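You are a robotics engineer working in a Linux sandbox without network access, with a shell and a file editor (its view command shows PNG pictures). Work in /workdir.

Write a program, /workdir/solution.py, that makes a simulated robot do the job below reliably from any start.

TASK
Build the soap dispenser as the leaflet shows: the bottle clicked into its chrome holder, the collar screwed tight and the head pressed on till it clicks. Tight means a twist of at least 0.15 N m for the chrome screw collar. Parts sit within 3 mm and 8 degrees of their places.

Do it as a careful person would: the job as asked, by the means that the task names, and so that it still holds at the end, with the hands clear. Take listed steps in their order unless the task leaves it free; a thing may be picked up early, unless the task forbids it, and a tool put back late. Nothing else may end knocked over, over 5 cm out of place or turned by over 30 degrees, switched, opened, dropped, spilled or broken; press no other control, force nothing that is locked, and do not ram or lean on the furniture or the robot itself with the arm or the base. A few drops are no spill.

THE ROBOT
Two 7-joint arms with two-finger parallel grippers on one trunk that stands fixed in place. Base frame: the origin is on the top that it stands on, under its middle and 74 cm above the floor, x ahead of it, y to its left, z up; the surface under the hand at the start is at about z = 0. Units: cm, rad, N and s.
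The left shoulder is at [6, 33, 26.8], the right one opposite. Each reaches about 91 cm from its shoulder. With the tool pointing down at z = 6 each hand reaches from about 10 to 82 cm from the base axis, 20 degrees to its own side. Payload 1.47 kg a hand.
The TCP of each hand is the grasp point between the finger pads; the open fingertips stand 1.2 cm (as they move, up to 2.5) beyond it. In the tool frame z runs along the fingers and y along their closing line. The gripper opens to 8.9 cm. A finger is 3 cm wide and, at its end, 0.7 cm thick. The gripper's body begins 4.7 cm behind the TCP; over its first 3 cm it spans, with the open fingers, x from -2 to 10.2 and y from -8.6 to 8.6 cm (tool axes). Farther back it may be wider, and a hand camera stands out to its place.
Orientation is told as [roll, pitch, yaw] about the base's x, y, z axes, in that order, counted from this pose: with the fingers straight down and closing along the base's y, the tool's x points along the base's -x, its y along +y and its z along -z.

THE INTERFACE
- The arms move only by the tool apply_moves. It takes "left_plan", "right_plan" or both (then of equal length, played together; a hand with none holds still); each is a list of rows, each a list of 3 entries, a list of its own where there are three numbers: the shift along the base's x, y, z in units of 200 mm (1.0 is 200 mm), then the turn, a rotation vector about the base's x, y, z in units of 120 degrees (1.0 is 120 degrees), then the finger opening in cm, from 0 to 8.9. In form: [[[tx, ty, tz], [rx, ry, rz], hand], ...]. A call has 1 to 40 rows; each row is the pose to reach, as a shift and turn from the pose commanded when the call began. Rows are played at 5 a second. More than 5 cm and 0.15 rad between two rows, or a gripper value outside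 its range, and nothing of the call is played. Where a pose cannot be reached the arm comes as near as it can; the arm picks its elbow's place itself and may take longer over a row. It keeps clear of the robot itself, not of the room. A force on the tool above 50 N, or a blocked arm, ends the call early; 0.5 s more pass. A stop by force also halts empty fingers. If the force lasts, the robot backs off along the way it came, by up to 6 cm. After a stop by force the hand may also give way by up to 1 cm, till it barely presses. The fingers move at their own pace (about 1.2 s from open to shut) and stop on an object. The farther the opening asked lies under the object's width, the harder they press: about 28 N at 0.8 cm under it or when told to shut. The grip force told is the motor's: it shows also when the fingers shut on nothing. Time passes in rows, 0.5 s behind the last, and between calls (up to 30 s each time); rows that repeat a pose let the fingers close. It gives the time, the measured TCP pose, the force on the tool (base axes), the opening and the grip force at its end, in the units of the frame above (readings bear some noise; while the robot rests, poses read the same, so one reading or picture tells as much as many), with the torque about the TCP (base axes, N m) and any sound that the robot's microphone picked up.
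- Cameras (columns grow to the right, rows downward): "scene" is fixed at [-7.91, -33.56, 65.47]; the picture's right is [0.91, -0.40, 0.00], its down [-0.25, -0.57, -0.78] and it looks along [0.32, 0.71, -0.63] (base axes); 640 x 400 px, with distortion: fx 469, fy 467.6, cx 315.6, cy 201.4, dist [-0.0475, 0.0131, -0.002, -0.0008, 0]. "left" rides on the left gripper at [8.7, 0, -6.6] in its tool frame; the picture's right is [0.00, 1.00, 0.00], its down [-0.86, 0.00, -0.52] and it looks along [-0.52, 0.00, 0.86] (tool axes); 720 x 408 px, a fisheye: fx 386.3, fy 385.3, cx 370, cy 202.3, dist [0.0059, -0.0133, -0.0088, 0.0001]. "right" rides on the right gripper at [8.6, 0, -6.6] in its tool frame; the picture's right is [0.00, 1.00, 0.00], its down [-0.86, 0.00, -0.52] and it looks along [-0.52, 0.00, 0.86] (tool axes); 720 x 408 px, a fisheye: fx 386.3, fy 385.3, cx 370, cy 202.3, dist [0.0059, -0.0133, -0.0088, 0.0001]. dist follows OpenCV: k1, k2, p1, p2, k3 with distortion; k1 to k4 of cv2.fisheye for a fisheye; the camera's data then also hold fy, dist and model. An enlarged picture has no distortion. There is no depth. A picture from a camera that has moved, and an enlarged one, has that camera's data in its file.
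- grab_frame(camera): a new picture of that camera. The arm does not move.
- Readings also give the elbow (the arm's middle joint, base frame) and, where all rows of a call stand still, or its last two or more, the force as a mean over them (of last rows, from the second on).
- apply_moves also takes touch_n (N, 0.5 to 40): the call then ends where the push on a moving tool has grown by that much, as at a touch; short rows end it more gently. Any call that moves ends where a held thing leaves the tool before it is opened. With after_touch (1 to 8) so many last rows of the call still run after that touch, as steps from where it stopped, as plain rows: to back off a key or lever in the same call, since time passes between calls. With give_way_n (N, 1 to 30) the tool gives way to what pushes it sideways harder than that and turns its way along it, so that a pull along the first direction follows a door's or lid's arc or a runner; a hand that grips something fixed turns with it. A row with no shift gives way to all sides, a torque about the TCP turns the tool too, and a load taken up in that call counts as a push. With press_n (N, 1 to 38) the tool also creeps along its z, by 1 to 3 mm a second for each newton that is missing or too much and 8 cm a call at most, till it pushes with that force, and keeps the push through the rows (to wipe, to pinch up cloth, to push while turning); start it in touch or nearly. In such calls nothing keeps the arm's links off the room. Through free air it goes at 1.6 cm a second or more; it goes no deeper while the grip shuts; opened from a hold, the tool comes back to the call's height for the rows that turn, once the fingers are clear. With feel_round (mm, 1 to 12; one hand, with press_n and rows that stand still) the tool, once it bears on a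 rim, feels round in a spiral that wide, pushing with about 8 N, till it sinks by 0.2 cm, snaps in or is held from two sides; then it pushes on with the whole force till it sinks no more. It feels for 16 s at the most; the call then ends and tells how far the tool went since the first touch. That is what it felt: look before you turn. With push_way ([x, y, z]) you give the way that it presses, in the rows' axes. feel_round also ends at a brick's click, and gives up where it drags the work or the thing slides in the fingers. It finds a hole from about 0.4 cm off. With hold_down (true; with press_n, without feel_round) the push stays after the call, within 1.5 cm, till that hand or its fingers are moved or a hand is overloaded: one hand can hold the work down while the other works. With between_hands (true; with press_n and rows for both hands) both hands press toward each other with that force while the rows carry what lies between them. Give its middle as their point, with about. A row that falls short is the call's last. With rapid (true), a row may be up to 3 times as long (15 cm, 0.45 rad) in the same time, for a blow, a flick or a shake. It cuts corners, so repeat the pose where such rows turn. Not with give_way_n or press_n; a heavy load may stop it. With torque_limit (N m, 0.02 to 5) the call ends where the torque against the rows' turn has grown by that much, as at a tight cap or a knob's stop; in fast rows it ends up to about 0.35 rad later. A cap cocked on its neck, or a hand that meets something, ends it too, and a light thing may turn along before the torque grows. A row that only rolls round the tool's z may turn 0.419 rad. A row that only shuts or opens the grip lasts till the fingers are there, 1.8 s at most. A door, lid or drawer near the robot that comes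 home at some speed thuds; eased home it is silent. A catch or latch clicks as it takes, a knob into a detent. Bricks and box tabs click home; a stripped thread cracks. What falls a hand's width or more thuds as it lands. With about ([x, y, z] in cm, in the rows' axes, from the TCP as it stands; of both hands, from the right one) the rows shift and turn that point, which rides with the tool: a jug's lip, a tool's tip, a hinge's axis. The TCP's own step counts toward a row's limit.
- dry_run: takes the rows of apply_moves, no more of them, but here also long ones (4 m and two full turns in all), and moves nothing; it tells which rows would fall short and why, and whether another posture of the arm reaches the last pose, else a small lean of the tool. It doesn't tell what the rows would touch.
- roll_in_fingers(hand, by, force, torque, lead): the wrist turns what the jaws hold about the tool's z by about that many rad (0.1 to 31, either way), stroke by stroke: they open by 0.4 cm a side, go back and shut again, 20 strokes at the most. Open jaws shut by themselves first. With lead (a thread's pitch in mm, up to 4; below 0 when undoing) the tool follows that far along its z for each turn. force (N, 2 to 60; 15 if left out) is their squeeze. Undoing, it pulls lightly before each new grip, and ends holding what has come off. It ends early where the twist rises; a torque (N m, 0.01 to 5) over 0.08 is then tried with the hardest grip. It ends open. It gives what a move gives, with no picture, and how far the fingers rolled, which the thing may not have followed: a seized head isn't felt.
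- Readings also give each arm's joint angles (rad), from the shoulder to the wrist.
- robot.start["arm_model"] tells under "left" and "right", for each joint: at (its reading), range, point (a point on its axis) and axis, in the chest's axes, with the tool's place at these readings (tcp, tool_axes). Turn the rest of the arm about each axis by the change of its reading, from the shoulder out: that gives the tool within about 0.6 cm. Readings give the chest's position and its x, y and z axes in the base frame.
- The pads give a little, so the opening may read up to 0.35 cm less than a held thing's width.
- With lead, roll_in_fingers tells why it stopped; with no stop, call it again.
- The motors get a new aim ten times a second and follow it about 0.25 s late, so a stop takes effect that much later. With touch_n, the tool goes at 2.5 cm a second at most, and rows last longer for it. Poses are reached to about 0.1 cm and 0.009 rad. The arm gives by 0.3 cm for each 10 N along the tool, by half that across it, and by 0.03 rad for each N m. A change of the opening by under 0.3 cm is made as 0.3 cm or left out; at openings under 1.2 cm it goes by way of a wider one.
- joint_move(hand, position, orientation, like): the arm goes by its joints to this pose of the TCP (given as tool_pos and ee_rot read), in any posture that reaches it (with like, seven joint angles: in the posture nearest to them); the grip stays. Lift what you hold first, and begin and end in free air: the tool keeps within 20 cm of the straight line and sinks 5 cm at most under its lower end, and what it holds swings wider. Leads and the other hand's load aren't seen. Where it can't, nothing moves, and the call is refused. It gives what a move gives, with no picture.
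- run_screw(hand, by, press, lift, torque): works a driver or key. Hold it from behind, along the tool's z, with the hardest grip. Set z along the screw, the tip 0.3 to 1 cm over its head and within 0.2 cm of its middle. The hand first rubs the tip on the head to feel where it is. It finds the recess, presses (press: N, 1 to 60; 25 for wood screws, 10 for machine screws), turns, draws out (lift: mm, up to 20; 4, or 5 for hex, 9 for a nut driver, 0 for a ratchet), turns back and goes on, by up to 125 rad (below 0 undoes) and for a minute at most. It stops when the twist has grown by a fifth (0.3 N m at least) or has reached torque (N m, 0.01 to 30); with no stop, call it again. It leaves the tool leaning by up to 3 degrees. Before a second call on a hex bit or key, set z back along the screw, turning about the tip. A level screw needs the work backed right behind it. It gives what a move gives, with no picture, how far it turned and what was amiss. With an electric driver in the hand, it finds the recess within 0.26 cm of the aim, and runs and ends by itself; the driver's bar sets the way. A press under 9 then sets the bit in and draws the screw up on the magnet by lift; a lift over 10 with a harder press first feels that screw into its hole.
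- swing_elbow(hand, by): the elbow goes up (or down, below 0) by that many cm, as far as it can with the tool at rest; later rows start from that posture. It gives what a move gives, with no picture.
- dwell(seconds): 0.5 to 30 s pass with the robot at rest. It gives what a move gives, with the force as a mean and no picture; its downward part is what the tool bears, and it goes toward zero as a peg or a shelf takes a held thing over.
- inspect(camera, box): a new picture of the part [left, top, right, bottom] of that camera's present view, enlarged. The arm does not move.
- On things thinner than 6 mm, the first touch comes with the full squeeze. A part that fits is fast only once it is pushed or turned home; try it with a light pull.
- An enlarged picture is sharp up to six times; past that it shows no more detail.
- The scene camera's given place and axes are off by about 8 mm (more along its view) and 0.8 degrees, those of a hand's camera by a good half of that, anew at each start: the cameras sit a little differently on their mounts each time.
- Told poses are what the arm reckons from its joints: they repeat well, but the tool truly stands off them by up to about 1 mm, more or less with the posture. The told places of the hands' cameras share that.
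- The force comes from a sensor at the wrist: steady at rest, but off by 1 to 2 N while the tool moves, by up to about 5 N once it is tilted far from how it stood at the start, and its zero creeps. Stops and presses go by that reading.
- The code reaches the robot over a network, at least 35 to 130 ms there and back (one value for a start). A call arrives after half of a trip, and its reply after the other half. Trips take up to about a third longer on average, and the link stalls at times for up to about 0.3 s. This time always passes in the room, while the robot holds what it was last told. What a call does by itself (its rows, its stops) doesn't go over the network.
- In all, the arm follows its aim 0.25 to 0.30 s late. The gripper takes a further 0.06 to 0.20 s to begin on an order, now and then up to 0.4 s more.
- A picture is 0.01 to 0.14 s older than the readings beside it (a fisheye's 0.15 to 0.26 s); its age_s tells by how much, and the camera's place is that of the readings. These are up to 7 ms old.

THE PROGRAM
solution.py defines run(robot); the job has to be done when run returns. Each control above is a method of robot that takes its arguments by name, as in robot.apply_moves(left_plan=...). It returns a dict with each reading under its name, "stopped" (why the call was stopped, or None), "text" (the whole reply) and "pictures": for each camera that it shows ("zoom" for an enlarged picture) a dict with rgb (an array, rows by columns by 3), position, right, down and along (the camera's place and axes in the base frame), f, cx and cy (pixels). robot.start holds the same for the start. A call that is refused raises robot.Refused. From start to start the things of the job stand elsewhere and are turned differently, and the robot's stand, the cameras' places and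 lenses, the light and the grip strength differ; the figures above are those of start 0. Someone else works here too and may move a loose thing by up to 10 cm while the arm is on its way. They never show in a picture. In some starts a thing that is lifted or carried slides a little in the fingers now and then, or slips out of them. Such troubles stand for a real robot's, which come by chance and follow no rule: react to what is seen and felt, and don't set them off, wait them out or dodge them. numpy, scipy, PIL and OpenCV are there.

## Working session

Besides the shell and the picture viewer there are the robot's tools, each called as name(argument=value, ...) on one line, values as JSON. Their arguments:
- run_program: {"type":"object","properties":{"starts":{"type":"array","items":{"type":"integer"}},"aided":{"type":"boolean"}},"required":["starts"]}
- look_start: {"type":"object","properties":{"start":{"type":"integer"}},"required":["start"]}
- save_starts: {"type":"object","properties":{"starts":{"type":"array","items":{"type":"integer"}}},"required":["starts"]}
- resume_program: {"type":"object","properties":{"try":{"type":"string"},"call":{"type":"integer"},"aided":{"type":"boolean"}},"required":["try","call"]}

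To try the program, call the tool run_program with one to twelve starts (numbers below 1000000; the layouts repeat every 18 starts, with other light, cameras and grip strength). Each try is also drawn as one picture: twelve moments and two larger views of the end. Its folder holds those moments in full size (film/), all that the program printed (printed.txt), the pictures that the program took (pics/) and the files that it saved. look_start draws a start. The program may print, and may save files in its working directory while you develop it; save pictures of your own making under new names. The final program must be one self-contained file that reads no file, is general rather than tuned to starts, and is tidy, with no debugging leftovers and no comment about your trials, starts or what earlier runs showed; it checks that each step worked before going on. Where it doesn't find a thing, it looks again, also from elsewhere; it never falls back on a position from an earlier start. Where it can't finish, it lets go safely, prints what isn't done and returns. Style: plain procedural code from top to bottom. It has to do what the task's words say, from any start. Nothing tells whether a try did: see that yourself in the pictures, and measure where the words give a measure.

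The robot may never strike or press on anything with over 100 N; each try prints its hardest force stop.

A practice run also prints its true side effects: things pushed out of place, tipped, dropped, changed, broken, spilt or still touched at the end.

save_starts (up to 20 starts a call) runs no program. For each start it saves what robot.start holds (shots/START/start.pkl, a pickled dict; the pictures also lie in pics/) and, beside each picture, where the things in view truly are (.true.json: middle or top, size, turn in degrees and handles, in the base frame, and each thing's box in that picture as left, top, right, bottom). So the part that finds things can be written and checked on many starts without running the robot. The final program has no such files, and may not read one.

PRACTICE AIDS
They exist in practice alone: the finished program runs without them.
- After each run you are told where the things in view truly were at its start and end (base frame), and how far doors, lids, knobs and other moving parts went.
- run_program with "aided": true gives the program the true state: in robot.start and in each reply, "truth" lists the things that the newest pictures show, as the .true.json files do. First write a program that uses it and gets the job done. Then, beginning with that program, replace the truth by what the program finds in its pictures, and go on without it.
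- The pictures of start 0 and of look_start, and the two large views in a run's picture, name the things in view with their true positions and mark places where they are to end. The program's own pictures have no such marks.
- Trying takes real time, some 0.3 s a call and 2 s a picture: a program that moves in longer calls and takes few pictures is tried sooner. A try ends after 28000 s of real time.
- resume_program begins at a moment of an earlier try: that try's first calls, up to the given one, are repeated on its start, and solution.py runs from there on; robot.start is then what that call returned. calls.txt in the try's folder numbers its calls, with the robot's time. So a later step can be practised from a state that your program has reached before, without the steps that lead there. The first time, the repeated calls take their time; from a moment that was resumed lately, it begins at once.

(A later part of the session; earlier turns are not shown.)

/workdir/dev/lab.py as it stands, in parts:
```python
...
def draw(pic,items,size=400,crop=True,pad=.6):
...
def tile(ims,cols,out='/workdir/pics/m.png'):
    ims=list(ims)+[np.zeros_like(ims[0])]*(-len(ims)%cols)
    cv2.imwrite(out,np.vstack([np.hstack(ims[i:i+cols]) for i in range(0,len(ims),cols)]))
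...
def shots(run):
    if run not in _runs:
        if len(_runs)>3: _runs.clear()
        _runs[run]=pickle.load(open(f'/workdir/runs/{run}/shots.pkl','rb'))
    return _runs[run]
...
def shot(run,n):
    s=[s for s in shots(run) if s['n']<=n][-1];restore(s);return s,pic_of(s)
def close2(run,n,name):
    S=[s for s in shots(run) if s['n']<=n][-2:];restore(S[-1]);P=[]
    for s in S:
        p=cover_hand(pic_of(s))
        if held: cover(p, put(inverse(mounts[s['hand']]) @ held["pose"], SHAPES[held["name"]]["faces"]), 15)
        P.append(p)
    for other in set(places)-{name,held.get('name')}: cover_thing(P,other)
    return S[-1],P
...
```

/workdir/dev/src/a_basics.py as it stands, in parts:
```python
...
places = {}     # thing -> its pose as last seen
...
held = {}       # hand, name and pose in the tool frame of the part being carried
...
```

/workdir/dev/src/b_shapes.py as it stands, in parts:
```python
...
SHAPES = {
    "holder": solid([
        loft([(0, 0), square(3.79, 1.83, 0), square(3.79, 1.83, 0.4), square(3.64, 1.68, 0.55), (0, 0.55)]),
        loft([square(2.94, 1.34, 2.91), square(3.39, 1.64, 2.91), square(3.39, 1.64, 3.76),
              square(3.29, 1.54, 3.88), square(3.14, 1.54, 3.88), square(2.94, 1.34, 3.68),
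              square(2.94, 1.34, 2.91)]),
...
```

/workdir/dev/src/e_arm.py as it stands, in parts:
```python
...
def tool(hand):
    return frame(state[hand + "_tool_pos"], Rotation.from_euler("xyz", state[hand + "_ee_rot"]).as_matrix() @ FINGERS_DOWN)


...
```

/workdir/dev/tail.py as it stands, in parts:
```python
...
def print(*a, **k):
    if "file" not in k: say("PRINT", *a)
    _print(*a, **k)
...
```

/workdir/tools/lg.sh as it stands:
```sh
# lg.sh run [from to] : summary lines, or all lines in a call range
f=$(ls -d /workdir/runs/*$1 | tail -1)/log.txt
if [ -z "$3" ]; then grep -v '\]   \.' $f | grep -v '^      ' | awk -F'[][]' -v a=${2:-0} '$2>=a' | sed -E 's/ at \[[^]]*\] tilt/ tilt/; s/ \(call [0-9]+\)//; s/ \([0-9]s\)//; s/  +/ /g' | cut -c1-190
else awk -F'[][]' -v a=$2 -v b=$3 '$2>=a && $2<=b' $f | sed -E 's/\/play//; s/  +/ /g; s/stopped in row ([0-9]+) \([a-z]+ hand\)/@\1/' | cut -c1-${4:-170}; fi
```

```bash
cd /workdir; grep -h TRIAL runs/038*/log.txt | sed -E "s/.*TRIAL //; s/'//g" | awk '{k=$2" s"$6; a[k]=a[k]" | "$4" "$7" "$9" "$13} END{for(k in a) print k, a[k]}' | sort; S='s/ \| TRUE \[[^]]*\]//'; bash tools/lg.sh 038_start8 | grep -A30 "collar DONE" | sed -E "$S" | cut -c1-130;  bash tools/lg.sh 038_start11 | grep -A30 "collar DONE" | sed -E "$S" | cut -c1-130; bash tools/lg.sh 038_start1 | grep -A30 "collar DONE" | sed -E "$S" | cut -c1-130
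```

```text
11.3 s0  | 0.08 [] -1.3 -0.01 | 0.29 [pop] -0.0 0.05 | -0.04 [pop] 1.1 0.1 | -0.01 [] 2.6 0.02 | 0.18 [] -2.9 0.0 | -0.12 [] 2.3 -0.01 | 0.08 [pop] -0.4 -0.03 | 0.21 [pop] -0.6 0.04 | -0.17 [pop] 1.3 -0.01
11.3 s1  | 0.05 [] 0.0 0.02 | 0.15 [pop] -0.1 -0.01 | -0.07 [pop] -0.1 -0.07 | 0.0 [] 0.1 -0.09 | 0.15 [] -2.6 -0.01 | -0.16 [] 4.0 -0.05 | 0.03 [pop] -0.6 -0.04 | 0.17 [pop] 0.5 0.03 | -0.08 [pop] 0.6 0.07
11.3 s2  | 0.04 [] 0.1 0.02 | 0.22 [pop] -0.3 0.03 | -0.01 [pop] 0.4 -0.03 | 0.06 [] 0.2 -0.0 | 0.22 [] -2.2 -0.05 | -0.13 [] 2.4 -0.02 | 0.01 [] -2.1 -0.05 | 0.15 [pop] -0.6 -0.06 | -0.16 [pop] 0.8 0.05
12.2 s0  | 0.12 [] -2.7 0.01 | 0.29 [pop] -3.0 0.25 | -0.09 [pop] 2.3 -0.1 | -0.01 [] 2.9 0.03 | 0.22 [] -2.3 0.23 | -0.11 [] 3.4 0.05 | -0.0 [] 0.2 0.02 | 0.18 [pop] -0.5 -0.02 | -0.1 [pop] 0.0 -0.02
12.2 s1  | 0.06 [] -0.1 -0.01 | 0.15 [pop] -0.3 0.06 | -0.06 [pop] 0.0 -0.02 | -0.0 [] 2.7 -0.04 | 0.19 [] -3.2 0.08 | -0.04 [] 2.6 0.05 | -0.02 [] 0.1 -0.01 | 0.15 [pop] -0.3 -0.02 | -0.17 [pop] 1.8 -0.02
12.2 s2  | 0.09 [pop] -0.6 0.02 | 0.22 [pop] -1.6 0.01 | -0.08 [pop] 1.3 -0.02 | 0.03 [] -0.1 -0.03 | 0.21 [] -2.0 0.25 | -0.08 [] 1.8 -0.05 | 0.02 [] -0.2 0.0 | 0.12 [pop] -0.6 -0.04 | -0.11 [pop] 0.3 -0.01
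[1008] build_in ===== collar DONE t=1254.7 real=2043 sounds ['snap', 'pop', 'snap', 'pop', 'snap', 'pop', 'snap', 'pop', 'snap', '
[1020] plan_grasp head goalz 16.9 left pitch 0 width 3.12 merit 2.25 at [46.76 -8.45 3.99] way [0. 0. 8.]
[1026] find_near score 0.53 head tilt 0.0 tilt 0 yaw -4.0 err [ 0.01 0.14 -0. ]
[1031] close_in head True last score [0.54]
[1033] note_load in tool [-0.05 -0. 2.66] head tilt 0.0 tilt 0 yaw -3.0 err [ 0.06 0.17 -0.07]
[1036] measure_load scores [0.5] in tool [-0.05 -0. 2.66] head tilt 0.0 tilt 0 yaw -3.0 err [ 0.02 0.2 -0.08]
[1044] aim score [0.25] spot [29.9 21.1 0. ] piston tilt 2.5 tilt 0 yaw -81.0 err [-0. -0.01 -0. ]
[1045] measure_load scores [0.48] in tool [-0.05 -0. 2.66] head tilt 0.1 tilt 0 yaw -180.0 err [ 0.01 0.01 -0.09]
[1053] lower head True bottom [29.95 21.08 17.21]
[1073] PRINT Mishap: the head is not on the dispenser
[1095] survey 
[1116] plan_grasp head goalz 16.9 left pitch 80 width 3.12 merit 0.80 at [27.43 32.21 3.65] way [0. 0. 8.]
[1123] find_near score 0.48 head tilt 74.0 tilt 74 yaw -21.0 err [ 0. 0.02 -0.01]
[1128] close_in head True last score [0.58]
[1130] note_load in tool [-2.35 0.01 2.36] head tilt 74.0 tilt 74 yaw -21.0 err [-0.12 -0.02 -0. ]
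[1133] measure_load scores [0.55] in tool [-2.32 0. 2.41] head tilt 73.9 tilt 74 yaw -27.0 err [-0.16 0.03 0.15]
[1142] aim score [0.21] spot [29.98 21.05 0. ] piston tilt 0.8 tilt 0 yaw -81.0 err [-0.06 0.03 -0. ]
[1143] measure_load scores [0.52] in tool [-2.32 0. 2.41] head tilt 0.2 tilt 0 yaw 178.0 err [-0.14 0.04 0.04]
[1151] lower head True bottom [29.97 21.04 17.41]
[1166] see_on_dispenser score [0.47] head tilt 0.6 tilt 0 yaw 178.0 err [-0.13 -0.01 -0.14]
[1183] press_on top 19.06 sounds ['snap', 'pop', 'snap', 'pop', 'snap', 'pop', 'snap', 'pop', 'snap', 'pop', 'snap', 'pop', 'snap'
[1183] build_in ===== head DONE t=1466.7 real=2385 sounds ['snap', 'pop', 'snap', 'pop', 'snap', 'pop', 'snap', 'pop', 'snap', 'po
[1184] PRINT The dispenser is built.
[1184] END cpu 313 real 2387
[742] build_in ===== collar DONE t=864.8 real=1246 sounds ['snap', 'pop', 'snap'] (11s)
[766] plan_grasp head goalz 16.9 left pitch 0 width 3.12 merit 1.73 at [ 16.09 -16.1 4.59] way [0. 0. 8.] (30s)
[769] REFUSED joint_move it found no way there; nothing moved
[777] find_near score 0.54 head tilt 0.0 tilt 0 yaw 85.0 err [-0.06 0.03 0. ]
[782] close_in head True last score [0.49]
[784] note_load in tool [-1. 0.01 3.12] head tilt 0.0 tilt 0 yaw 85.0 err [ 0.01 -0.05 0.01]
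[787] measure_load scores [0.55] in tool [-1. 0.01 3.12] head tilt 0.0 tilt 0 yaw 85.0 err [-0.04 -0. -0.02]
[789] REFUSED joint_move it found no way there; nothing moved
[791] REFUSED joint_move it found no way there; nothing moved
[798] aim score [0.21] spot [19.98 -9.04 0. ] piston tilt 1.3 tilt 0 yaw -81.0 err [ 0.06 -0.06 -0. ]
[799] measure_load scores [0.5] in tool [-0.99 0.01 3.11] head tilt 0.2 tilt 0 yaw -91.0 err [ 0.01 -0.04 0.03]
[809] lower head True bottom [19.97 -9.08 17.3 ]
[829] PRINT Mishap: the head is not on the dispenser
[851] survey 
[862] plan_grasp head goalz 16.9 right pitch -70 width 3.12 merit 0.91 at [ 10.82 -13.18 3.55] way [0. 0. 8.]
[863] close_in head False last score [0.15]
[873] plan_grasp head goalz 16.9 left pitch -70 width 3.12 merit 0.84 at [ 10.82 -13.18 3.55] way [0. 0. 8.]
[880] find_near score 0.46 head tilt 74.0 tilt 74 yaw 49.0 err [-0.01 -0.07 -0.01]
[885] close_in head True last score [0.44]
[887] note_load in tool [0.36 0. 2.45] head tilt 74.0 tilt 74 yaw 49.0 err [-0.01 -0.02 -0.01]
[890] measure_load scores [0.51] in tool [0.36 0. 2.45] head tilt 74.0 tilt 74 yaw 49.0 err [-0.01 -0.01 0.05]
[892] REFUSED joint_move it found no way there; nothing moved
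[894] REFUSED joint_move it found no way there; nothing moved
[896] REFUSED joint_move it found no way there; nothing moved
[903] aim score [0.32] spot [19.98 -9.09 0. ] piston tilt 4.5 tilt 0 yaw -81.0 err [ 0.13 0.13 -0.01]
[904] measure_load scores [0.46] in tool [0.36 0. 2.45] head tilt 0.1 tilt 0 yaw -90.0 err [-0.03 -0.02 0.08]
[914] lower head True bottom [19.99 -9.17 17.33]
[934] PRINT Mishap: the head is not on the dispenser
[956] survey 
[957] plan_grasp head goalz 16.9 NONE (577s)
[963] PRINT Mishap: the head is not where it was seen
[1158] build_in ===== collar DONE t=1445.3 real=2290 sounds ['snap', 'pop', 'snap', 'pop', 'snap', 'pop', 'snap', 'pop', 'snap', '
[1168] plan_grasp head goalz 16.9 left pitch 0 width 3.12 merit 2.25 at [31.78 7.94 3.89] way [0. 0. 8.] (13s)
[1175] find_near score 0.55 head tilt 0.0 tilt 0 yaw -51.0 err [-0.01 0.03 0. ]
[1180] close_in head True last score [0.52]
[1182] note_load in tool [ 0.05 -0. 2.5 ] head tilt 0.0 tilt 0 yaw -52.0 err [0.09 0.06 0.02]
[1185] measure_load scores [0.56] in tool [ 0.05 -0. 2.5 ] head tilt 0.0 tilt 0 yaw -52.0 err [-0.02 0.1 0.02]
[1193] aim score [0.28] spot [29.9 20.97 0. ] piston tilt 1.3 tilt 1 yaw -97.0 err [-0.03 -0. -0. ]
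[1194] measure_load scores [0.5] in tool [ 0.05 -0. 2.48] head tilt 0.6 tilt 1 yaw -97.0 err [ 0.05 -0.12 -0.01]
[1204] lower head True bottom [29.97 20.98 17.29]
[1221] see_on_dispenser score [0.46] head tilt 1.4 tilt 2 yaw -97.0 err [ 0.02 0.01 -0.1 ]
[1238] press_on top 19.09 sounds ['snap', 'pop', 'snap', 'pop', 'snap', 'pop', 'snap', 'pop', 'snap', 'pop', 'snap', 'pop', 'snap'
[1238] build_in ===== head DONE t=1541.6 real=2466 sounds ['snap', 'pop', 'snap', 'pop', 'snap', 'pop', 'snap', 'pop', 'snap', 'po
[1239] PRINT The dispenser is built.
[1239] END cpu 271 real 2467
```

```bash
cd /workdir; C='s/ Mz [-0-9.]+//; s/\{.touch_n.: [0-9.]+\}//'; bash tools/lg.sh 038_start8 1046 1066 | sed -E "$C"; echo; bash tools/lg.sh 038_start11 802 822 | sed -E "$C"; echo; bash tools/lg.sh 038_start11 907 927 | sed -E "$C"; python - <<'EOF'
exec(open('/workdir/dev/lab.py').read())
for r in ('038_start1','038_start8'):
    last=None
    for s in shots(r):
        h=s['places'].get('holder')
        if h is not None and (last is None or abs(h-last).max()>0): print(r,s['n'],np.degrees(np.arctan2(h[1,0],h[0,0])).round(1),h[:3,3]);last=h
EOF
```

```text
[1046] . lower/move l [30.43, 20.86, 22.91] F [0.1, -0.4, 0.5] o 3.04 19.3  
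[1047] . lower/move l [30.48, 20.77, 22.01] F [-0.2, -0.5, 0.6] o 3.04 19.3  
[1048] . lower/move l [30.56, 20.77, 21.39] F [-0.4, -0.6, 1.0] o 3.04 19.4  @9: TOUCH as w 
[1049] . lower/press l [30.57, 20.76, 21.39] F [-0.9, -0.2, 3.2] o 3.04 18.5 
[1050] . lower/press l [30.56, 20.76, 21.39] F [-0.3, -0.6, 0.8] o 3.04 19.4 
[1051] . lower/move l [30.52, 20.8, 22.01] F [0.2, -0.4, 0.7] o 3.04 19.3 
[1052] . lower/move l [29.94, 21.15, 21.75] F [-0.2, -0.4, 0.6] o 3.04 19.2  
[1053] . lower/move l [29.97, 21.13, 21.27] F [-0.1, -0.6, 1.2] o 3.04 19.3  @8: TOUCH as w 
[1053] lower head True bottom [29.95 21.08 17.21] (0s)
[1054] . leave_in/press l [29.98, 21.08, 21.22] F [-1.0, -0.4, 4.2] o 3.04 18.6 
[1055] . leave_in/press l [29.99, 21.09, 21.2] F [-0.8, -1.1, 5.8] o 3.04 19.2 
[1056] . leave_in/press l [30.0, 21.12, 21.17] F [0.2, 0.0, 9.0] o 3.04 19.3 
[1057] . leave_in/press l [30.01, 21.11, 21.16] F [-0.9, 0.4, 12.9] o 3.04 18.9 
[1058] . leave_in/press l [30.02, 21.12, 21.1] F [-0.6, -0.6, 15.0] o 3.04 19.2 
[1059] . leave_in/press l [29.97, 21.07, 21.13] F [-0.4, -1.0, 1.9] o 3.04 19.0 
[1060] . let_go/grip l [29.97, 21.08, 21.11] F [0.0, -0.4, 0.7] o 3.65 0.0 HEARD thud
[1061] . let_go/grip l [29.97, 21.08, 21.11] F [-0.1, -0.4, 0.9] o 4.16 0.0 
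[1062] . glide/move l [29.85, 21.12, 25.48] F [0.0, -0.3, 0.3] o 4.16 0.1 
[1063] . go/grip l [29.85, 21.12, 25.45] F [0.1, -1.0, 0.5] o 0.0 14.3 
[1065] . go_to_any/travel/swing l [30.05, 20.9, 26.54] F [-0.2, -0.3, 0.8] o 0.0 14.8 

[802] . lower/move l [21.22, -9.17, 21.96] F [0.7, -0.2, 0.1] o 3.1 16.1  @7: TOUCH as w 
[803] . lower/press l [21.22, -9.18, 21.96] F [0.7, 0.4, 2.2] o 3.1 16.8 
[804] . lower/press l [21.22, -9.18, 21.96] F [0.6, 0.3, 2.4] o 3.1 17.3 
[805] . lower/press l [21.23, -9.21, 21.96] F [0.5, 0.5, 3.9] o 3.1 16.8 
[806] . lower/press l [21.23, -9.21, 21.96] F [0.8, -0.3, 0.3] o 3.1 16.8 
[807] . lower/move l [21.22, -9.18, 22.56] F [0.8, -0.1, -0.7] o 3.1 16.9 
[808] . lower/move l [20.86, -8.63, 22.27] F [0.6, -0.1, -0.5] o 3.1 16.7  
[809] . lower/move l [20.83, -8.61, 21.82] F [0.7, 0.0, 0.5] o 3.1 16.6  @9: TOUCH as w 
[809] lower head True bottom [19.97 -9.08 17.3 ] (0s)
[810] . leave_in/press l [20.86, -8.6, 21.81] F [-0.3, -0.3, 3.1] o 3.1 16.7 
[811] . leave_in/press l [20.85, -8.6, 21.79] F [1.1, 0.3, 4.5] o 3.1 17.0 
[812] . leave_in/press l [20.84, -8.68, 21.72] F [0.9, 1.3, 8.1] o 3.1 16.7 
[813] . leave_in/press l [20.85, -8.68, 21.72] F [1.0, 0.3, 10.8] o 3.1 16.6 
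[814] . leave_in/press l [20.87, -8.67, 21.69] F [0.0, 0.0, 13.3] o 3.1 16.8 
[815] . leave_in/press l [20.84, -8.63, 21.69] F [0.5, -0.2, 0.5] o 3.1 16.6 
[816] . let_go/grip l [20.85, -8.61, 21.68] F [0.8, -0.2, -0.3] o 3.67 0.1 HEARD thud
[817] . let_go/grip l [20.85, -8.61, 21.68] F [0.8, -0.2, -0.3] o 4.18 0.1 
[818] . glide/move l [20.87, -8.62, 25.96] F [0.8, -0.2, -0.3] o 4.18 0.1 
[819] . go/grip l [20.87, -8.62, 25.94] F [0.9, 0.0, -0.4] o 0.0 22.7 
[821] . go_to_any/travel/swing l [19.96, -9.05, 26.46] F [0.8, -0.2, -0.4] o 0.0 22.2 

[907] . lower/move l [21.67, -7.52, 20.02] F [-0.1, 1.0, 0.3] o 3.1 19.2  @7: TOUCH as w 
[908] . lower/press l [21.67, -7.52, 20.02] F [-0.5, 1.6, 2.5] o 3.1 19.0 
[909] . lower/press l [21.67, -7.52, 20.02] F [-0.5, 1.7, 2.5] o 3.1 18.8 
[910] . lower/press l [21.67, -7.52, 20.02] F [0.1, 0.8, 4.1] o 3.1 18.5 
[911] . lower/press l [21.68, -7.52, 20.02] F [0.0, 1.1, 0.3] o 3.1 18.3 
[912] . lower/move l [21.66, -7.46, 20.61] F [-0.1, 1.1, -0.5] o 3.1 19.0 
[913] . lower/move l [21.0, -7.17, 20.33] F [-0.2, 1.1, -0.4] o 3.1 18.9  
[914] . lower/move l [21.08, -7.28, 19.9] F [0.2, 1.1, -0.1] o 3.1 18.9  @9: TOUCH as w 
[914] lower head True bottom [19.99 -9.17 17.33] (0s)
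[915] . leave_in/press l [21.09, -7.31, 19.86] F [-0.4, 1.9, 4.3] o 3.1 18.9 
[916] . leave_in/press l [21.08, -7.33, 19.85] F [-0.1, 1.5, 5.5] o 3.1 18.9 
[917] . leave_in/press l [21.11, -7.32, 19.83] F [-1.2, 1.3, 9.7] o 3.1 19.0 
[918] . leave_in/press l [21.14, -7.28, 19.8] F [-1.0, 1.3, 13.2] o 3.1 19.0 
[919] . leave_in/press l [21.12, -7.3, 19.83] F [0.0, 1.2, 0.5] o 3.1 18.7 
[920] . let_go/grip l [21.12, -7.29, 19.82] F [0.1, 1.3, -0.4] o 3.56 0.0 
[921] . let_go/grip l [21.12, -7.29, 19.81] F [0.1, 1.2, -0.4] o 4.07 0.1 
[922] . glide/move l [21.08, -7.19, 23.99] F [-0.1, 1.1, -0.5] o 4.07 0.1 
[923] . go/grip l [21.09, -7.18, 23.98] F [-0.1, 1.0, -0.5] o 0.0 18.0 
[925] . go_to_any/travel/swing l [15.85, -6.47, 41.98] F [0.4, 0.6, 0.3] o 0.0 18.1 
[926] . go_to_any/travel/swing l [19.98, -9.11, 26.52] F [0.5, -0.1, -0.4] o 0.0 18.4 
038_start1 46 90.0 [30.016 20.99  -0.   ]
038_start1 140 89.9 [30.092 21.009 -0.   ]
038_start8 48 -179.9 [29.983 21.132 -0.   ]
038_start8 70 -179.7 [30.028 20.965 -0.   ]
```

```bash
cd /workdir; S='s/ \| TRUE \[[^]]*\]//'; bash tools/lg.sh 038_start4 | sed -n 4,16p | sed -E "$S" | cut -c1-130; echo; bash tools/lg.sh 038_start8 | sed -n '/seal DONE/,/chamber DONE/p' | sed -E "$S" | grep -v "note_l\|close_in"| cut -c1-130; echo; bash tools/lg.sh 038_start11 | grep -B6 -m2 "way back" | sed -E "$S" | cut -c1-130; echo;  bash tools/lg.sh 038_start1 | sed -n '/ball DONE/,/spring DONE/p' | sed -E "$S" | cut -c1-130; python - <<'EOF'
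exec(open('/workdir/dev/lab.py').read())
s,P=close2('038_start1',1175,'head');s2,p=shot('038_start1',1180)
ims=[draw(q,[(SHAPES['head'],places['head'])],400) for q in P]
s2,p=shot('038_start1',1185);ims.append(draw(p,[(SHAPES['head'],tool('left')@held['pose'])],400))
tile(ims,3)
EOF
```

```text
[45] plan_grasp seal goalz 11.8 right pitch 0 width 3.8 merit 1.95 at [ 35.77 -28.21 2.8 ] way [0. 0. 8.]
[49] plan_grasp chamber goalz 6.2 NONE
[88] plan_grasp chamber goalz 0.4 left pitch 90 width 0.53 merit 1.48 at [ 20.51 -31.09 2.83] way [0. 0. 8.] (17s)
[89] close_in chamber False last score [0.08]
[107] plan_grasp chamber goalz 0.4 left pitch -110 width 2.22 merit 0.93 at [ 17.34 -28.95 3.26] way [0. 0. 8.]
[108] close_in chamber False last score [0.08]
[126] plan_grasp chamber goalz 0.4 left pitch -110 width 2.22 merit 0.38 at [ 17.34 -28.95 3.26] way [0. 0. 8.]
[126] close_in chamber False last score [0.08]
[144] plan_grasp chamber goalz 0.4 left pitch -110 width 2.22 merit -0.16 at [ 17.34 -28.95 3.26] way [0. 0. 8.]
[144] close_in chamber False last score [0.08]
[162] plan_grasp chamber goalz 0.4 left pitch -110 width 2.22 merit -0.70 at [ 17.34 -28.95 3.26] way [0. 0. 8.]
[162] close_in chamber False last score [0.08]
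[180] plan_grasp chamber goalz 0.4 left pitch -110 width 2.22 merit -1.24 at [ 17.34 -28.95 3.26] way [0. 0. 8.]

[156] build_in ===== seal DONE t=224.8 real=266 sounds ['snap']
[166] plan_grasp chamber goalz 6.2 right pitch 80 width 2.22 merit 1.17 at [16.52 5.68 2.94] way [0. 0. 8.]
[173] find_near score 0.66 chamber tilt 83.0 tilt 83 yaw -92.0 err [0.06 0.01 0.05]
[183] measure_load scores [0.58] in tool [-3. -0. 1.99] chamber tilt 83.3 tilt 83 yaw -92.0 err [-0.05 -0.01 0.14]
[191] aim score [0.51] spot [30.02 21.07 0. ] seal tilt 0.0 tilt 0 yaw 94.0 err [ 0.02 0.07 -0.03]
[192] measure_load scores [0.56] in tool [-3. -0. 1.99] chamber tilt 0.1 tilt 0 yaw -135.0 err [ 0.04 -0.13 0.08]
[195] lower chamber True bottom [30.03 21.03 6.19]
[212] see_on_dispenser score [0.33] chamber tilt 16.4 tilt 23 yaw -147.0 err [ 0.26 0.42 -0.43]
[222] press_on top 16.62 sounds ['snap']
[222] PRINT Mishap: the chamber is not home
[232] see_on_dispenser score [0.44] chamber tilt 21.8 tilt 22 yaw -147.0 err [-0.02 0.03 -0.06]
[242] press_on top 16.61 sounds ['snap']
[242] PRINT Mishap: the chamber is not home
[252] see_on_dispenser score [0.41] chamber tilt 20.7 tilt 22 yaw -148.0 err [ 0.02 0.27 -0.34]
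[263] press_on top 16.61 sounds ['snap']
[263] PRINT Mishap: the chamber is not home
[264] plan_grasp chamber goalz 6.2 NONE (118s)
[270] find_near score 0.35 chamber tilt 21.3 tilt 22 yaw -148.0 err [-0.07 0.07 -0.16]
[280] plan_grasp chamber goalz 6.2 right pitch 50 width 2.22 merit 0.55 at [29.16 20.27 15.33] way [-2.6 -2.82 7.02] (26s)
[287] find_near score 0.34 chamber tilt 21.1 tilt 22 yaw -148.0 err [-0.07 0.03 -0.35]
[298] measure_load scores [0.61] in tool [-1.48 0.01 4.32] chamber tilt 21.0 tilt 22 yaw -149.0 err [-0.01 0.04 -0.3 ]
[306] aim score [0.54] spot [30.02 21. 0. ] seal tilt 0.0 tilt 0 yaw 94.0 err [ 0.02 -0. -0.03]
[307] measure_load scores [0.61] in tool [-1.48 0.01 4.32] chamber tilt 0.3 tilt 1 yaw -60.0 err [-0.21 0.04 -0.23]
[310] lower chamber True bottom [30.02 20.93 6.21]
[323] see_on_dispenser score [0.33] chamber tilt 0.4 tilt 0 yaw -56.0 err [-0.11 -0.02 -0.05]
[333] press_on top 12.44 sounds ['snap']
[337] bore_shows ('chamber',) [0.25]
[337] build_in ===== chamber DONE t=502.6 real=700 sounds ['snap'] (155s)

[347] find_near score 0.61 spring tilt 0.0 tilt 0 yaw -22.0 err [ 0. 0.03 -0.05]
[349] MOVED spring [5.1, -17.7, 1.3] -> [-1.3, -20.6, 1.3] since call 348
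[352] close_in spring False last score [0.]
[380] plan_grasp spring goalz 11.8 right pitch 20 width 1.58 merit 1.38 at [ 5.12 -17.68 3.75] way [0. 0. 8.]
[385] find_near score 0.44 spring tilt 0.0 tilt 0 yaw -11.0 err [-0.03 0.09 -0.05]
[385] close_in spring False last score [0.44]
[386] PRINT Mishap: the right arm has no clear way back
[387] PRINT Mishap: the right arm has no clear way back

[358] build_in ===== ball DONE t=470.4 real=576 sounds ['snap']
[368] plan_grasp spring goalz 11.8 left pitch -90 width 1.58 merit -0.02 at [24.92 14.84 2.82] way [0. 0. 8.]
[375] find_near score 0.29 spring tilt 0.0 tilt 90 yaw 106.0 err [-1.37 -0.44 0.45]
[375] close_in spring False last score [0.29]
[386] plan_grasp spring goalz 11.8 right pitch 0 width 1.58 merit 1.61 at [22.13 13.96 3.69] way [0. 0. 8.] (14s)
[393] find_near score 0.25 spring tilt 90.0 tilt 90 yaw 106.0 err [ 2.22 0.53 -0.02]
[393] close_in spring False last score [0.25]
[406] plan_grasp spring goalz 11.8 right pitch 90 width 1.58 merit 0.40 at [24.5 14.65 2.82] way [0. 0. 8.]
[412] find_near score 0.29 spring tilt 0.0 tilt 90 yaw 106.0 err [-0.85 -0.3 0.45]
[412] close_in spring False last score [0.29]
[424] plan_grasp spring goalz 11.8 right pitch 0 width 1.58 merit 1.61 at [22.65 14.1 3.69] way [0. 0. 8.] (15s)
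[430] find_near score 0.31 spring tilt 83.4 tilt 90 yaw 106.0 err [-2.41 -0.86 0.11]
[430] close_in spring False last score [0.31]
[432] plan_grasp spring goalz 11.8 NONE
[438] find_near score 0.33 spring tilt 84.6 tilt 90 yaw 106.0 err [ 0.05 -0.1 0.56]
[449] plan_grasp spring goalz 11.8 left pitch 80 width 1.58 merit 0.50 at [24.93 14.16 3.34] way [0. 0. 8.]
[455] find_near score 0.31 spring tilt 84.6 tilt 90 yaw 106.0 err [-0.02 -0.05 0.56]
[460] close_in spring True last score [0.23]
[462] PRINT Mishap: the spring is not between the fingers
[485] survey 
[486] plan_grasp spring goalz 11.8 NONE
[492] find_near score 0.30 spring tilt 90.0 tilt 90 yaw 106.0 err [-8.9 -2.4 0.78]
[501] plan_grasp spring goalz 11.8 right pitch 90 width 1.58 merit 0.47 at [14.42 13.24 3.72] way [0. 0. 8.]
[508] find_near score 0.27 spring tilt 90.0 tilt 90 yaw 106.0 err [ 1.74 0.62 -0.02]
[508] close_in spring False last score [0.27]
[521] plan_grasp spring goalz 11.8 right pitch 90 width 1.58 merit 0.43 at [24.24 14.61 2.92] way [0. 0. 8.]
[527] find_near score 0.25 spring tilt 90.0 tilt 90 yaw 106.0 err [ 1.14 0.39 -0.02]
[532] close_in spring True last score [0.21]
[534] note_load in tool [-1.19 0.01 2.18] spring tilt 90.1 tilt 90 yaw 110.0 err [ 1.19 0.46 -0.07]
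[537] measure_load scores [0.51] in tool [-1.19 0.01 2.18] spring tilt 90.0 tilt 90 yaw 110.0 err [ 1.23 0.44 -0.08]
[545] aim score [0.33] spot [30.01 21. 0. ] chamber tilt 0.0 tilt 0 yaw -98.0 err [0.01 0. 0.03]
[546] measure_load scores [0.49] in tool [-0.38 0.01 2.18] spring tilt 0.1 tilt 180 yaw 70.0 err [-0.01 0.16 -0.37]
[592] lower spring False bottom [30.28 20.91 12.38]
[594] measure_load scores [0.49] in tool [-0.38 0.01 2.18] spring tilt 0.4 tilt 179 yaw 71.0 err [-0.07 0.14 -0.42]
[594] PRINT Mishap: the spring does not go in as it is held
[595] measure_load scores [0.49] in tool [-0.38 0.01 2.18] spring tilt 0.4 tilt 179 yaw 71.0 err [-0.07 0.14 -0.42]
[596] measure_load scores [0.49] in tool [-0.38 0.01 2.18] spring tilt 0.4 tilt 179 yaw 71.0 err [-0.07 0.14 -0.42]
[600] measure_load scores [0.43] in tool [-0.38 0.01 2.18] spring tilt 90.0 tilt 90 yaw 0.0 err [ 0.09 -0.44 -0.19]
[617] plan_grasp spring goalz 11.8 left pitch 90 width 1.58 merit 0.39 at [ 36.06 -10.15 2.84] way [0. 0. 8.]
[624] find_near score 0.43 spring tilt 90.0 tilt 90 yaw 0.0 err [-0.01 0.14 -0.02]
[629] close_in spring True last score [0.44]
[631] note_load in tool [-1.1 -0.01 2.05] spring tilt 90.0 tilt 90 yaw 1.0 err [0.08 0.15 0.01]
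[634] measure_load scores [0.6] in tool [-1.1 -0.01 2.05] spring tilt 90.2 tilt 90 yaw 2.0 err [ 0.05 0.08 -0.01]
[643] aim score [0.42] spot [29.88 20.93 0. ] chamber tilt 0.0 tilt 0 yaw -99.0 err [-0.12 0.03 0.03]
[644] measure_load scores [0.6] in tool [-1.1 -0.01 2.05] spring tilt 0.1 tilt 0 yaw -66.0 err [ 0.03 0.01 -0.12]
[647] lower spring True bottom [29.89 20.94 11.8 ]
[655] bore_shows ('chamber', 'ball', 'spring') [0.63]
[655] build_in ===== spring DONE t=845.7 real=1133 sounds ['snap']
```

View /workdir/pics/m.png

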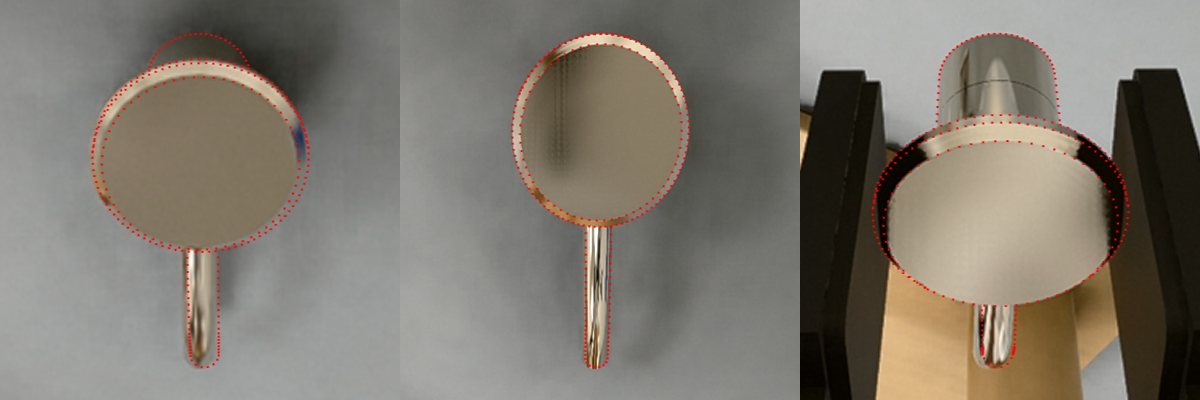

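```bash
cd /workdir && wc -l dev/src/*.py && cat dev/build.sh && cat dev/ed.py && cat dev/src/a_basics.py dev/src/b_shapes.py
```

```text
   91 dev/src/a_basics.py
  140 dev/src/b_shapes.py
  199 dev/src/c_vision.py
  133 dev/src/d_search.py
  279 dev/src/e_arm.py
   96 dev/src/f_scene.py
  194 dev/src/g_plan.py
  355 dev/src/h_handle.py
  382 dev/src/i_steps.py
 1869 total
cd /workdir; cat dev/src/*.py > solution.py; [ "$1" = final ] || cat dev/tail.py >> solution.py; python -c "import solution" && wc -l solution.py
import glob
def sub(a,b):
    hits=[f for f in sorted(glob.glob('/workdir/dev/src/*.py')) if a in open(f).read()]
    assert len(hits)==1 and open(hits[0]).read().count(a)==1,(hits,a)
    s=open(hits[0]).read();open(hits[0],'w').write(s.replace(a,b))
def redef(code):
    import re
    name=re.match(r'\s*def (\w+)',code).group(1);rep(name,code)
def rep(name,code):
    import re
    for f in sorted(glob.glob('/workdir/dev/src/*.py')):
        s=open(f).read();m=re.search(r'^def '+name+r'\(.*?\n(?=\n\n\S|\n*\Z)',s,re.S|re.M)
        if m:
            code=code.strip('\n')
            open(f,'w').write(s[:m.start()]+(code+'\n'+s[m.end():] if code else s[m.end()+2:]));return
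    raise KeyError(name)
"""Builds the soap dispenser: bottle, seal, chamber, ball, spring, piston, collar, head.

The parts are found by fitting the edges of their shapes to pictures of the hand cameras.
Grasps are chosen with a model of the arms and of everything that was seen on the table.
Lengths are in cm, angles in rad, forces in N. A pose is a 4 x 4 matrix.
"""
import re

import cv2
import numpy as np
from scipy.ndimage import distance_transform_edt
from scipy.sparse.csgraph import dijkstra
from scipy.spatial import cKDTree
from scipy.spatial.distance import cdist
from scipy.spatial.transform import Rotation

EYE = np.eye(4)
X, Y, UP = np.eye(3)
STILL, LEVEL = np.zeros(3), X + Y
FINGERS_DOWN = np.diag([-1.0, 1.0, -1.0])
SIDE = {"left": 1, "right": -1}
DEGREE = np.pi / 180

state = {}      # the robot, its latest readings and what it has heard
mounts = {}     # hand -> pose of its camera in the tool frame
places = {}     # thing -> its pose as last seen
openings = {}   # hand -> the opening last asked of it
held = {}       # hand, name and pose in the tool frame of the part being carried
taken = set()   # parts that have been lifted from where they lay at first
built = []      # parts that are in the dispenser
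refuted = []    # (part, spot) where a closer look did not show the part
trail = []      # (hand, joint angles) from which the arms have set out, or which they were sent to
shunned = []    # (hand, joint angles) that an arm was last sent to before a mishap
random = np.random.default_rng(0)


# ---------------------------------------------------------------- poses

def turn(vector):
    return Rotation.from_rotvec(vector).as_matrix()


def turn_vector(matrix):
    return Rotation.from_matrix(matrix).as_rotvec()


def length(v):
    return np.linalg.norm(v, axis=-1)


def unit(v):
    return v / (length(v)[..., None] + 1e-12)


def frame(position=(0, 0, 0), axes=EYE[:3, :3]):
    """A pose, or an array of poses."""
    position, axes = np.asarray(position, float), np.asarray(axes)
    pose = np.zeros(np.broadcast_shapes(position.shape[:-1], axes.shape[:-2]) + (4, 4))
    pose[..., :3, :3], pose[..., :3, 3], pose[..., 3, 3] = axes, position, 1
    return pose


def inverse(pose):
    axes = pose[..., :3, :3].swapaxes(-1, -2)
    return frame(-(axes @ pose[..., :3, 3:])[..., 0], axes)


def put(pose, points):
    return points @ pose[..., :3, :3].swapaxes(-1, -2) + pose[..., None, :3, 3]


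def shifted(pose, by):
    return frame(by) @ pose


def yawed(angles):
    return frame(axes=turn(np.multiply.outer(angles, UP)))


def nudged(pose, change, height=0.0):
    """The pose, shifted by change[:3] and turned by change[3:] about a point of its own z axis."""
    pivot = frame(height * UP)
    moved = pose @ pivot
    moved = frame(moved[..., :3, 3] + change[..., :3], turn(change[..., 3:6]) @ moved[..., :3, :3])
    return moved @ inverse(pivot)


def tilt(pose):
    return np.arccos(np.clip(pose[..., 2, 2], -1, 1))


# ---------------------------------------------------------------- shapes

def loft(levels, sides=32, at=EYE):
    """A grid of surface points through levels (radius, z) or (half x, half y, corner radius, z)."""
    angle = (np.arange(sides) + 0.5) * 2 * np.pi / sides
    c, s = np.cos(angle), np.sin(angle)
    rings = []
    for level in levels:
        x, y, r, z = level if len(level) == 4 else (level[0], level[0], *level)
        rings.append(np.c_[np.sign(c) * (x - r) + r * c, np.sign(s) * (y - r) + r * s, 0 * c + z])
    return put(at, np.array(rings))


def square(half, corner, z):
    return half, half, corner, z


def post(x, y, radius, low, high):
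    return loft([(0, low), (radius, low), (radius, high), (0, high)], 16, frame([x, y, 0]))


def block(low, high, at=EYE):
    x, y, z = (np.array(high) - low) / 2
    return loft([(0, -z), (x, y, 0, -z), (x, y, 0, z), (0, z)], 4, at @ frame(np.add(low, high) / 2))


def wedge(half, depth, height):
    """A wedge that rises along y from its edge on the x axis."""
    side = np.array([[0, 0, 0], [0, depth, 0], [0, depth, height]])
    middle = 0 * side + side.mean(0)
    return np.array([middle - half * X, side - half * X, side + half * X, middle + half * X])


def wire(path, radius, across):
    """A grid of surface points round a path that never runs along the direction 'across'."""
    path = np.array(path, float)
    z = unit(np.gradient(path, axis=0))
    y = unit(np.cross(z, across))
    rings = loft([(radius, 0)], 14, frame(path, np.stack([np.cross(y, z), y, z], -1)))
    return np.concatenate([0 * rings[:1] + path[0], rings, 0 * rings[:1] + path[-1]])


def spaced(points, spacing):
    """The indices of one point to each cube of that width."""
    return np.unique((points / spacing).round(), axis=0, return_index=True)[1]


def skin(faces, spacing):
    points = []
    for a, b, c, d, _ in faces:
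        across, along = (2 + int(1.5 * length(side) / spacing) for side in (b - a, d - a))
        points.extend(np.linspace(np.linspace(a, b, across), np.linspace(d, c, across), along))
    points = np.vstack(points)
    return points[spaced(points, spacing)]


def solid(grids, spacing=0.15):
    """The faces of the grids, points on them, and points along their edges with the normals on either side."""
    faces, edges = [], []
    for grid in grids:
        beside = np.roll(grid, -1, 1)
        corners = [grid[:-1], beside[:-1], beside[1:], grid[1:]]
        normal = unit(np.cross(corners[2] - corners[0], corners[3] - corners[1]))
        faces.append(np.stack(corners + [normal], 2).reshape(-1, 5, 3))
        for end, axis in ((corners[1], 0), (corners[3], 1)):
            edges.append(np.stack([corners[0], end, normal, np.roll(normal, 1, axis)], 2).reshape(-1, 4, 3))
    faces, edges = np.vstack(faces), np.vstack(edges)
    count = np.ceil(length(edges[:, 1] - edges[:, 0]) / spacing - 0.02).astype(int)
    share = np.concatenate([(np.arange(n) + 0.5) / n for n in count[count > 0]])
    start, end, one, other = np.repeat(edges, count, 0).swapaxes(0, 1)
    points = start + share[:, None] * (end - start)
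    return dict(faces=faces[:, :4], normals=faces[:, 4], points=points, tangents=unit(end - start),
                one=one, other=other, sharp=(one * other).sum(1) < 0.88,
                height=points[:, 2].max(), skin=skin(faces, 2 * spacing), sketches={})


CAMERA_MOUNT = frame([8.65, 0, -6.62], turn([-0.4252, -0.4252, 1.5277]))
SHAPES = {
    "holder": solid([
        loft([(0, 0), square(3.79, 1.83, 0), square(3.79, 1.83, 0.4), square(3.64, 1.68, 0.55), (0, 0.55)]),
        loft([square(2.94, 1.34, 2.91), square(3.39, 1.64, 2.91), square(3.39, 1.64, 3.76),
              square(3.29, 1.54, 3.88), square(3.14, 1.54, 3.88), square(2.94, 1.34, 3.68),
              square(2.94, 1.34, 2.91)]),
        block([-5.8, -1.19, 0], [5.8, 1.19, 0.33]),
        post(4.89, 0, 0.48, 0, 0.62), post(-4.89, 0, 0.48, 0, 0.62),
        post(3.19, 0, 0.19, 0.2, 3.6), post(-3.19, 0, 0.19, 0.2, 3.6),
        post(0, 3.19, 0.19, 0.2, 3.6), post(0, -3.19, 0.19, 0.2, 3.6)], 0.25),
    "bottle": solid([loft([(0, 0), square(2.59, 1.05, 0), square(2.9, 1.35, 0.23), square(2.9, 1.35, 8.3),
                           (1.85, 9.65), (1.85, 11.4), (1.55, 11.4), (0, 7)])], 0.2),
    "seal": solid([loft([(1.155, 0), (1.39, 0), (1.48, 0.1), (1.48, 0.6), (1.9, 0.6), (1.9, 0.9),
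                         (1.275, 0.9), (1.155, 0.77), (1.155, 0)])]),
    "chamber": solid([loft([(0, 0), (0.264, 0), (0.264, 5.69), (1.107, 6.33), (1.107, 10.69), (1.7, 10.69),
                            (1.7, 11), (1.0, 11), (0.848, 10.87), (0.848, 7), (0, 6.3)])]),
    "ball": solid([loft([(0.55 * np.sin(a), 0.55 - 0.55 * np.cos(a)) for a in np.linspace(0, np.pi, 17)])]),
    "spring": solid([loft([(0.62, 0.05), (0.78, 0.05), (0.78, 2.55), (0.62, 2.55), (0.62, 0.05)])]),
    "piston": solid([loft([(0, 0), (0.38, 0), (0.5, 0.12), (0.5, 0.5), (0.8, 0.5), (0.8, 1.6), (0.72, 1.7),
                           (0.49, 1.7), (0.49, 5.78), (0.4, 5.78), (0.4, 6.67), (0.28, 6.8), (0, 6.8)])]),
    "collar": solid([loft([(2.0, 0), (2.275, 0), (2.275, 2.37), (2.125, 2.53), (0.86, 2.53), (0.86, 3.32),
                           (0.8, 3.4), (0.545, 3.4), (0.545, 2.25), (2.0, 2.25), (2.0, 0)])]),
    "head": solid([loft([(0, 0), (0.845, 0), (0.845, 2.52), (1.563, 2.52), (1.563, 2.65), (1.42, 2.8), (0, 2.8)]),
                   wire([(0, -0.5, 2.0), (0, -2.49, 1.83), (0, -3.77, 1.61), (0, -4.71, 1.07)], 0.25, X)]),
    "board": solid([block([-9.5, -4.5, 0], [9.5, 4.5, 0.78]),
                    loft([(1.5, 0.8), (1.5, 8.8), (1.2, 8.8), (1.2, 0.8), (1.5, 0.8)], 16, frame([6.4, 1.8, 0])),
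                    post(-7.0, -2.4, 0.6, 0.7, 1.95), post(-4.2, 2.2, 1.1, 0.7, 2.0),
                    post(-1.0, -2.4, 0.55, 0.7, 1.4), post(1.2, 2.6, 0.4, 0.7, 1.3)], 0.25),
    "leaflet": solid([wedge(21.1, 19.3, 26.5)], 0.8),
    "stand": solid([post(0, 0, 5.2, 0, 9.5), block([-8, -2.7, 9.5], [8, 2.7, 12]), post(0, 0, 1.8, 12, 75),
                    post(6, 33, 6.7, 0, 1.3), post(6, 33, 5, 1, 22),
                    post(6, -33, 6.7, 0, 1.3), post(6, -33, 5, 1, 22)], 0.5),
}


def fingertip(opening):
    """How far the fingertips stand beyond the TCP: the fingers swing on links 5.5 cm long."""
    return np.sqrt(5.5 ** 2 - (opening / 2 - 0.9) ** 2) - 2.96


def finger_shape(opening):
    grids = []
    for side in (-1, 1):
        at = frame([0, side * opening / 2, fingertip(opening) - 2], turn(-side * np.pi / 2 * X))
        grids.append(loft([(0, 0), (1.46, 1.87, 0.29, 0), (1.46, 1.87, 0.29, 0.205), (1.5, 2, 0.25, 0.205),
                           (1.5, 2, 0.25, 0.73), (0, 0.73)], 16, at))
    return solid(grids)


def hand_boxes(opening):
    """Low and high corners of boxes round the half of a hand with y > 0: three for the finger, then the body."""
    half, tip = opening / 2, fingertip(opening)
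    return np.array([
        [[-1.5, half, tip - 4], [1.5, half + 0.73, tip]],
        [[-1.0, half, tip - 4], [1.0, half + 1.25, tip - 0.9]],
        [[-1.6, half, tip - 5.5], [1.6, half + 2.8, tip - 4]],
        [[-1.6, min(half, 1.5), -9], [1.6, 5.4 + 0.36 * opening, min(tip - 5.5, -3.9)]],
        [[-2.7, 0, -9], [2.7, 5.1, -4.7]],
        [[-3.8, 0, -28.5], [3.8, 5.1, -9]],
        [[-5.6, 0, -12.8], [8, 1.7, -8]],
        [[7.3, 0, -10], [11, 2.1, -6.4]]])
```

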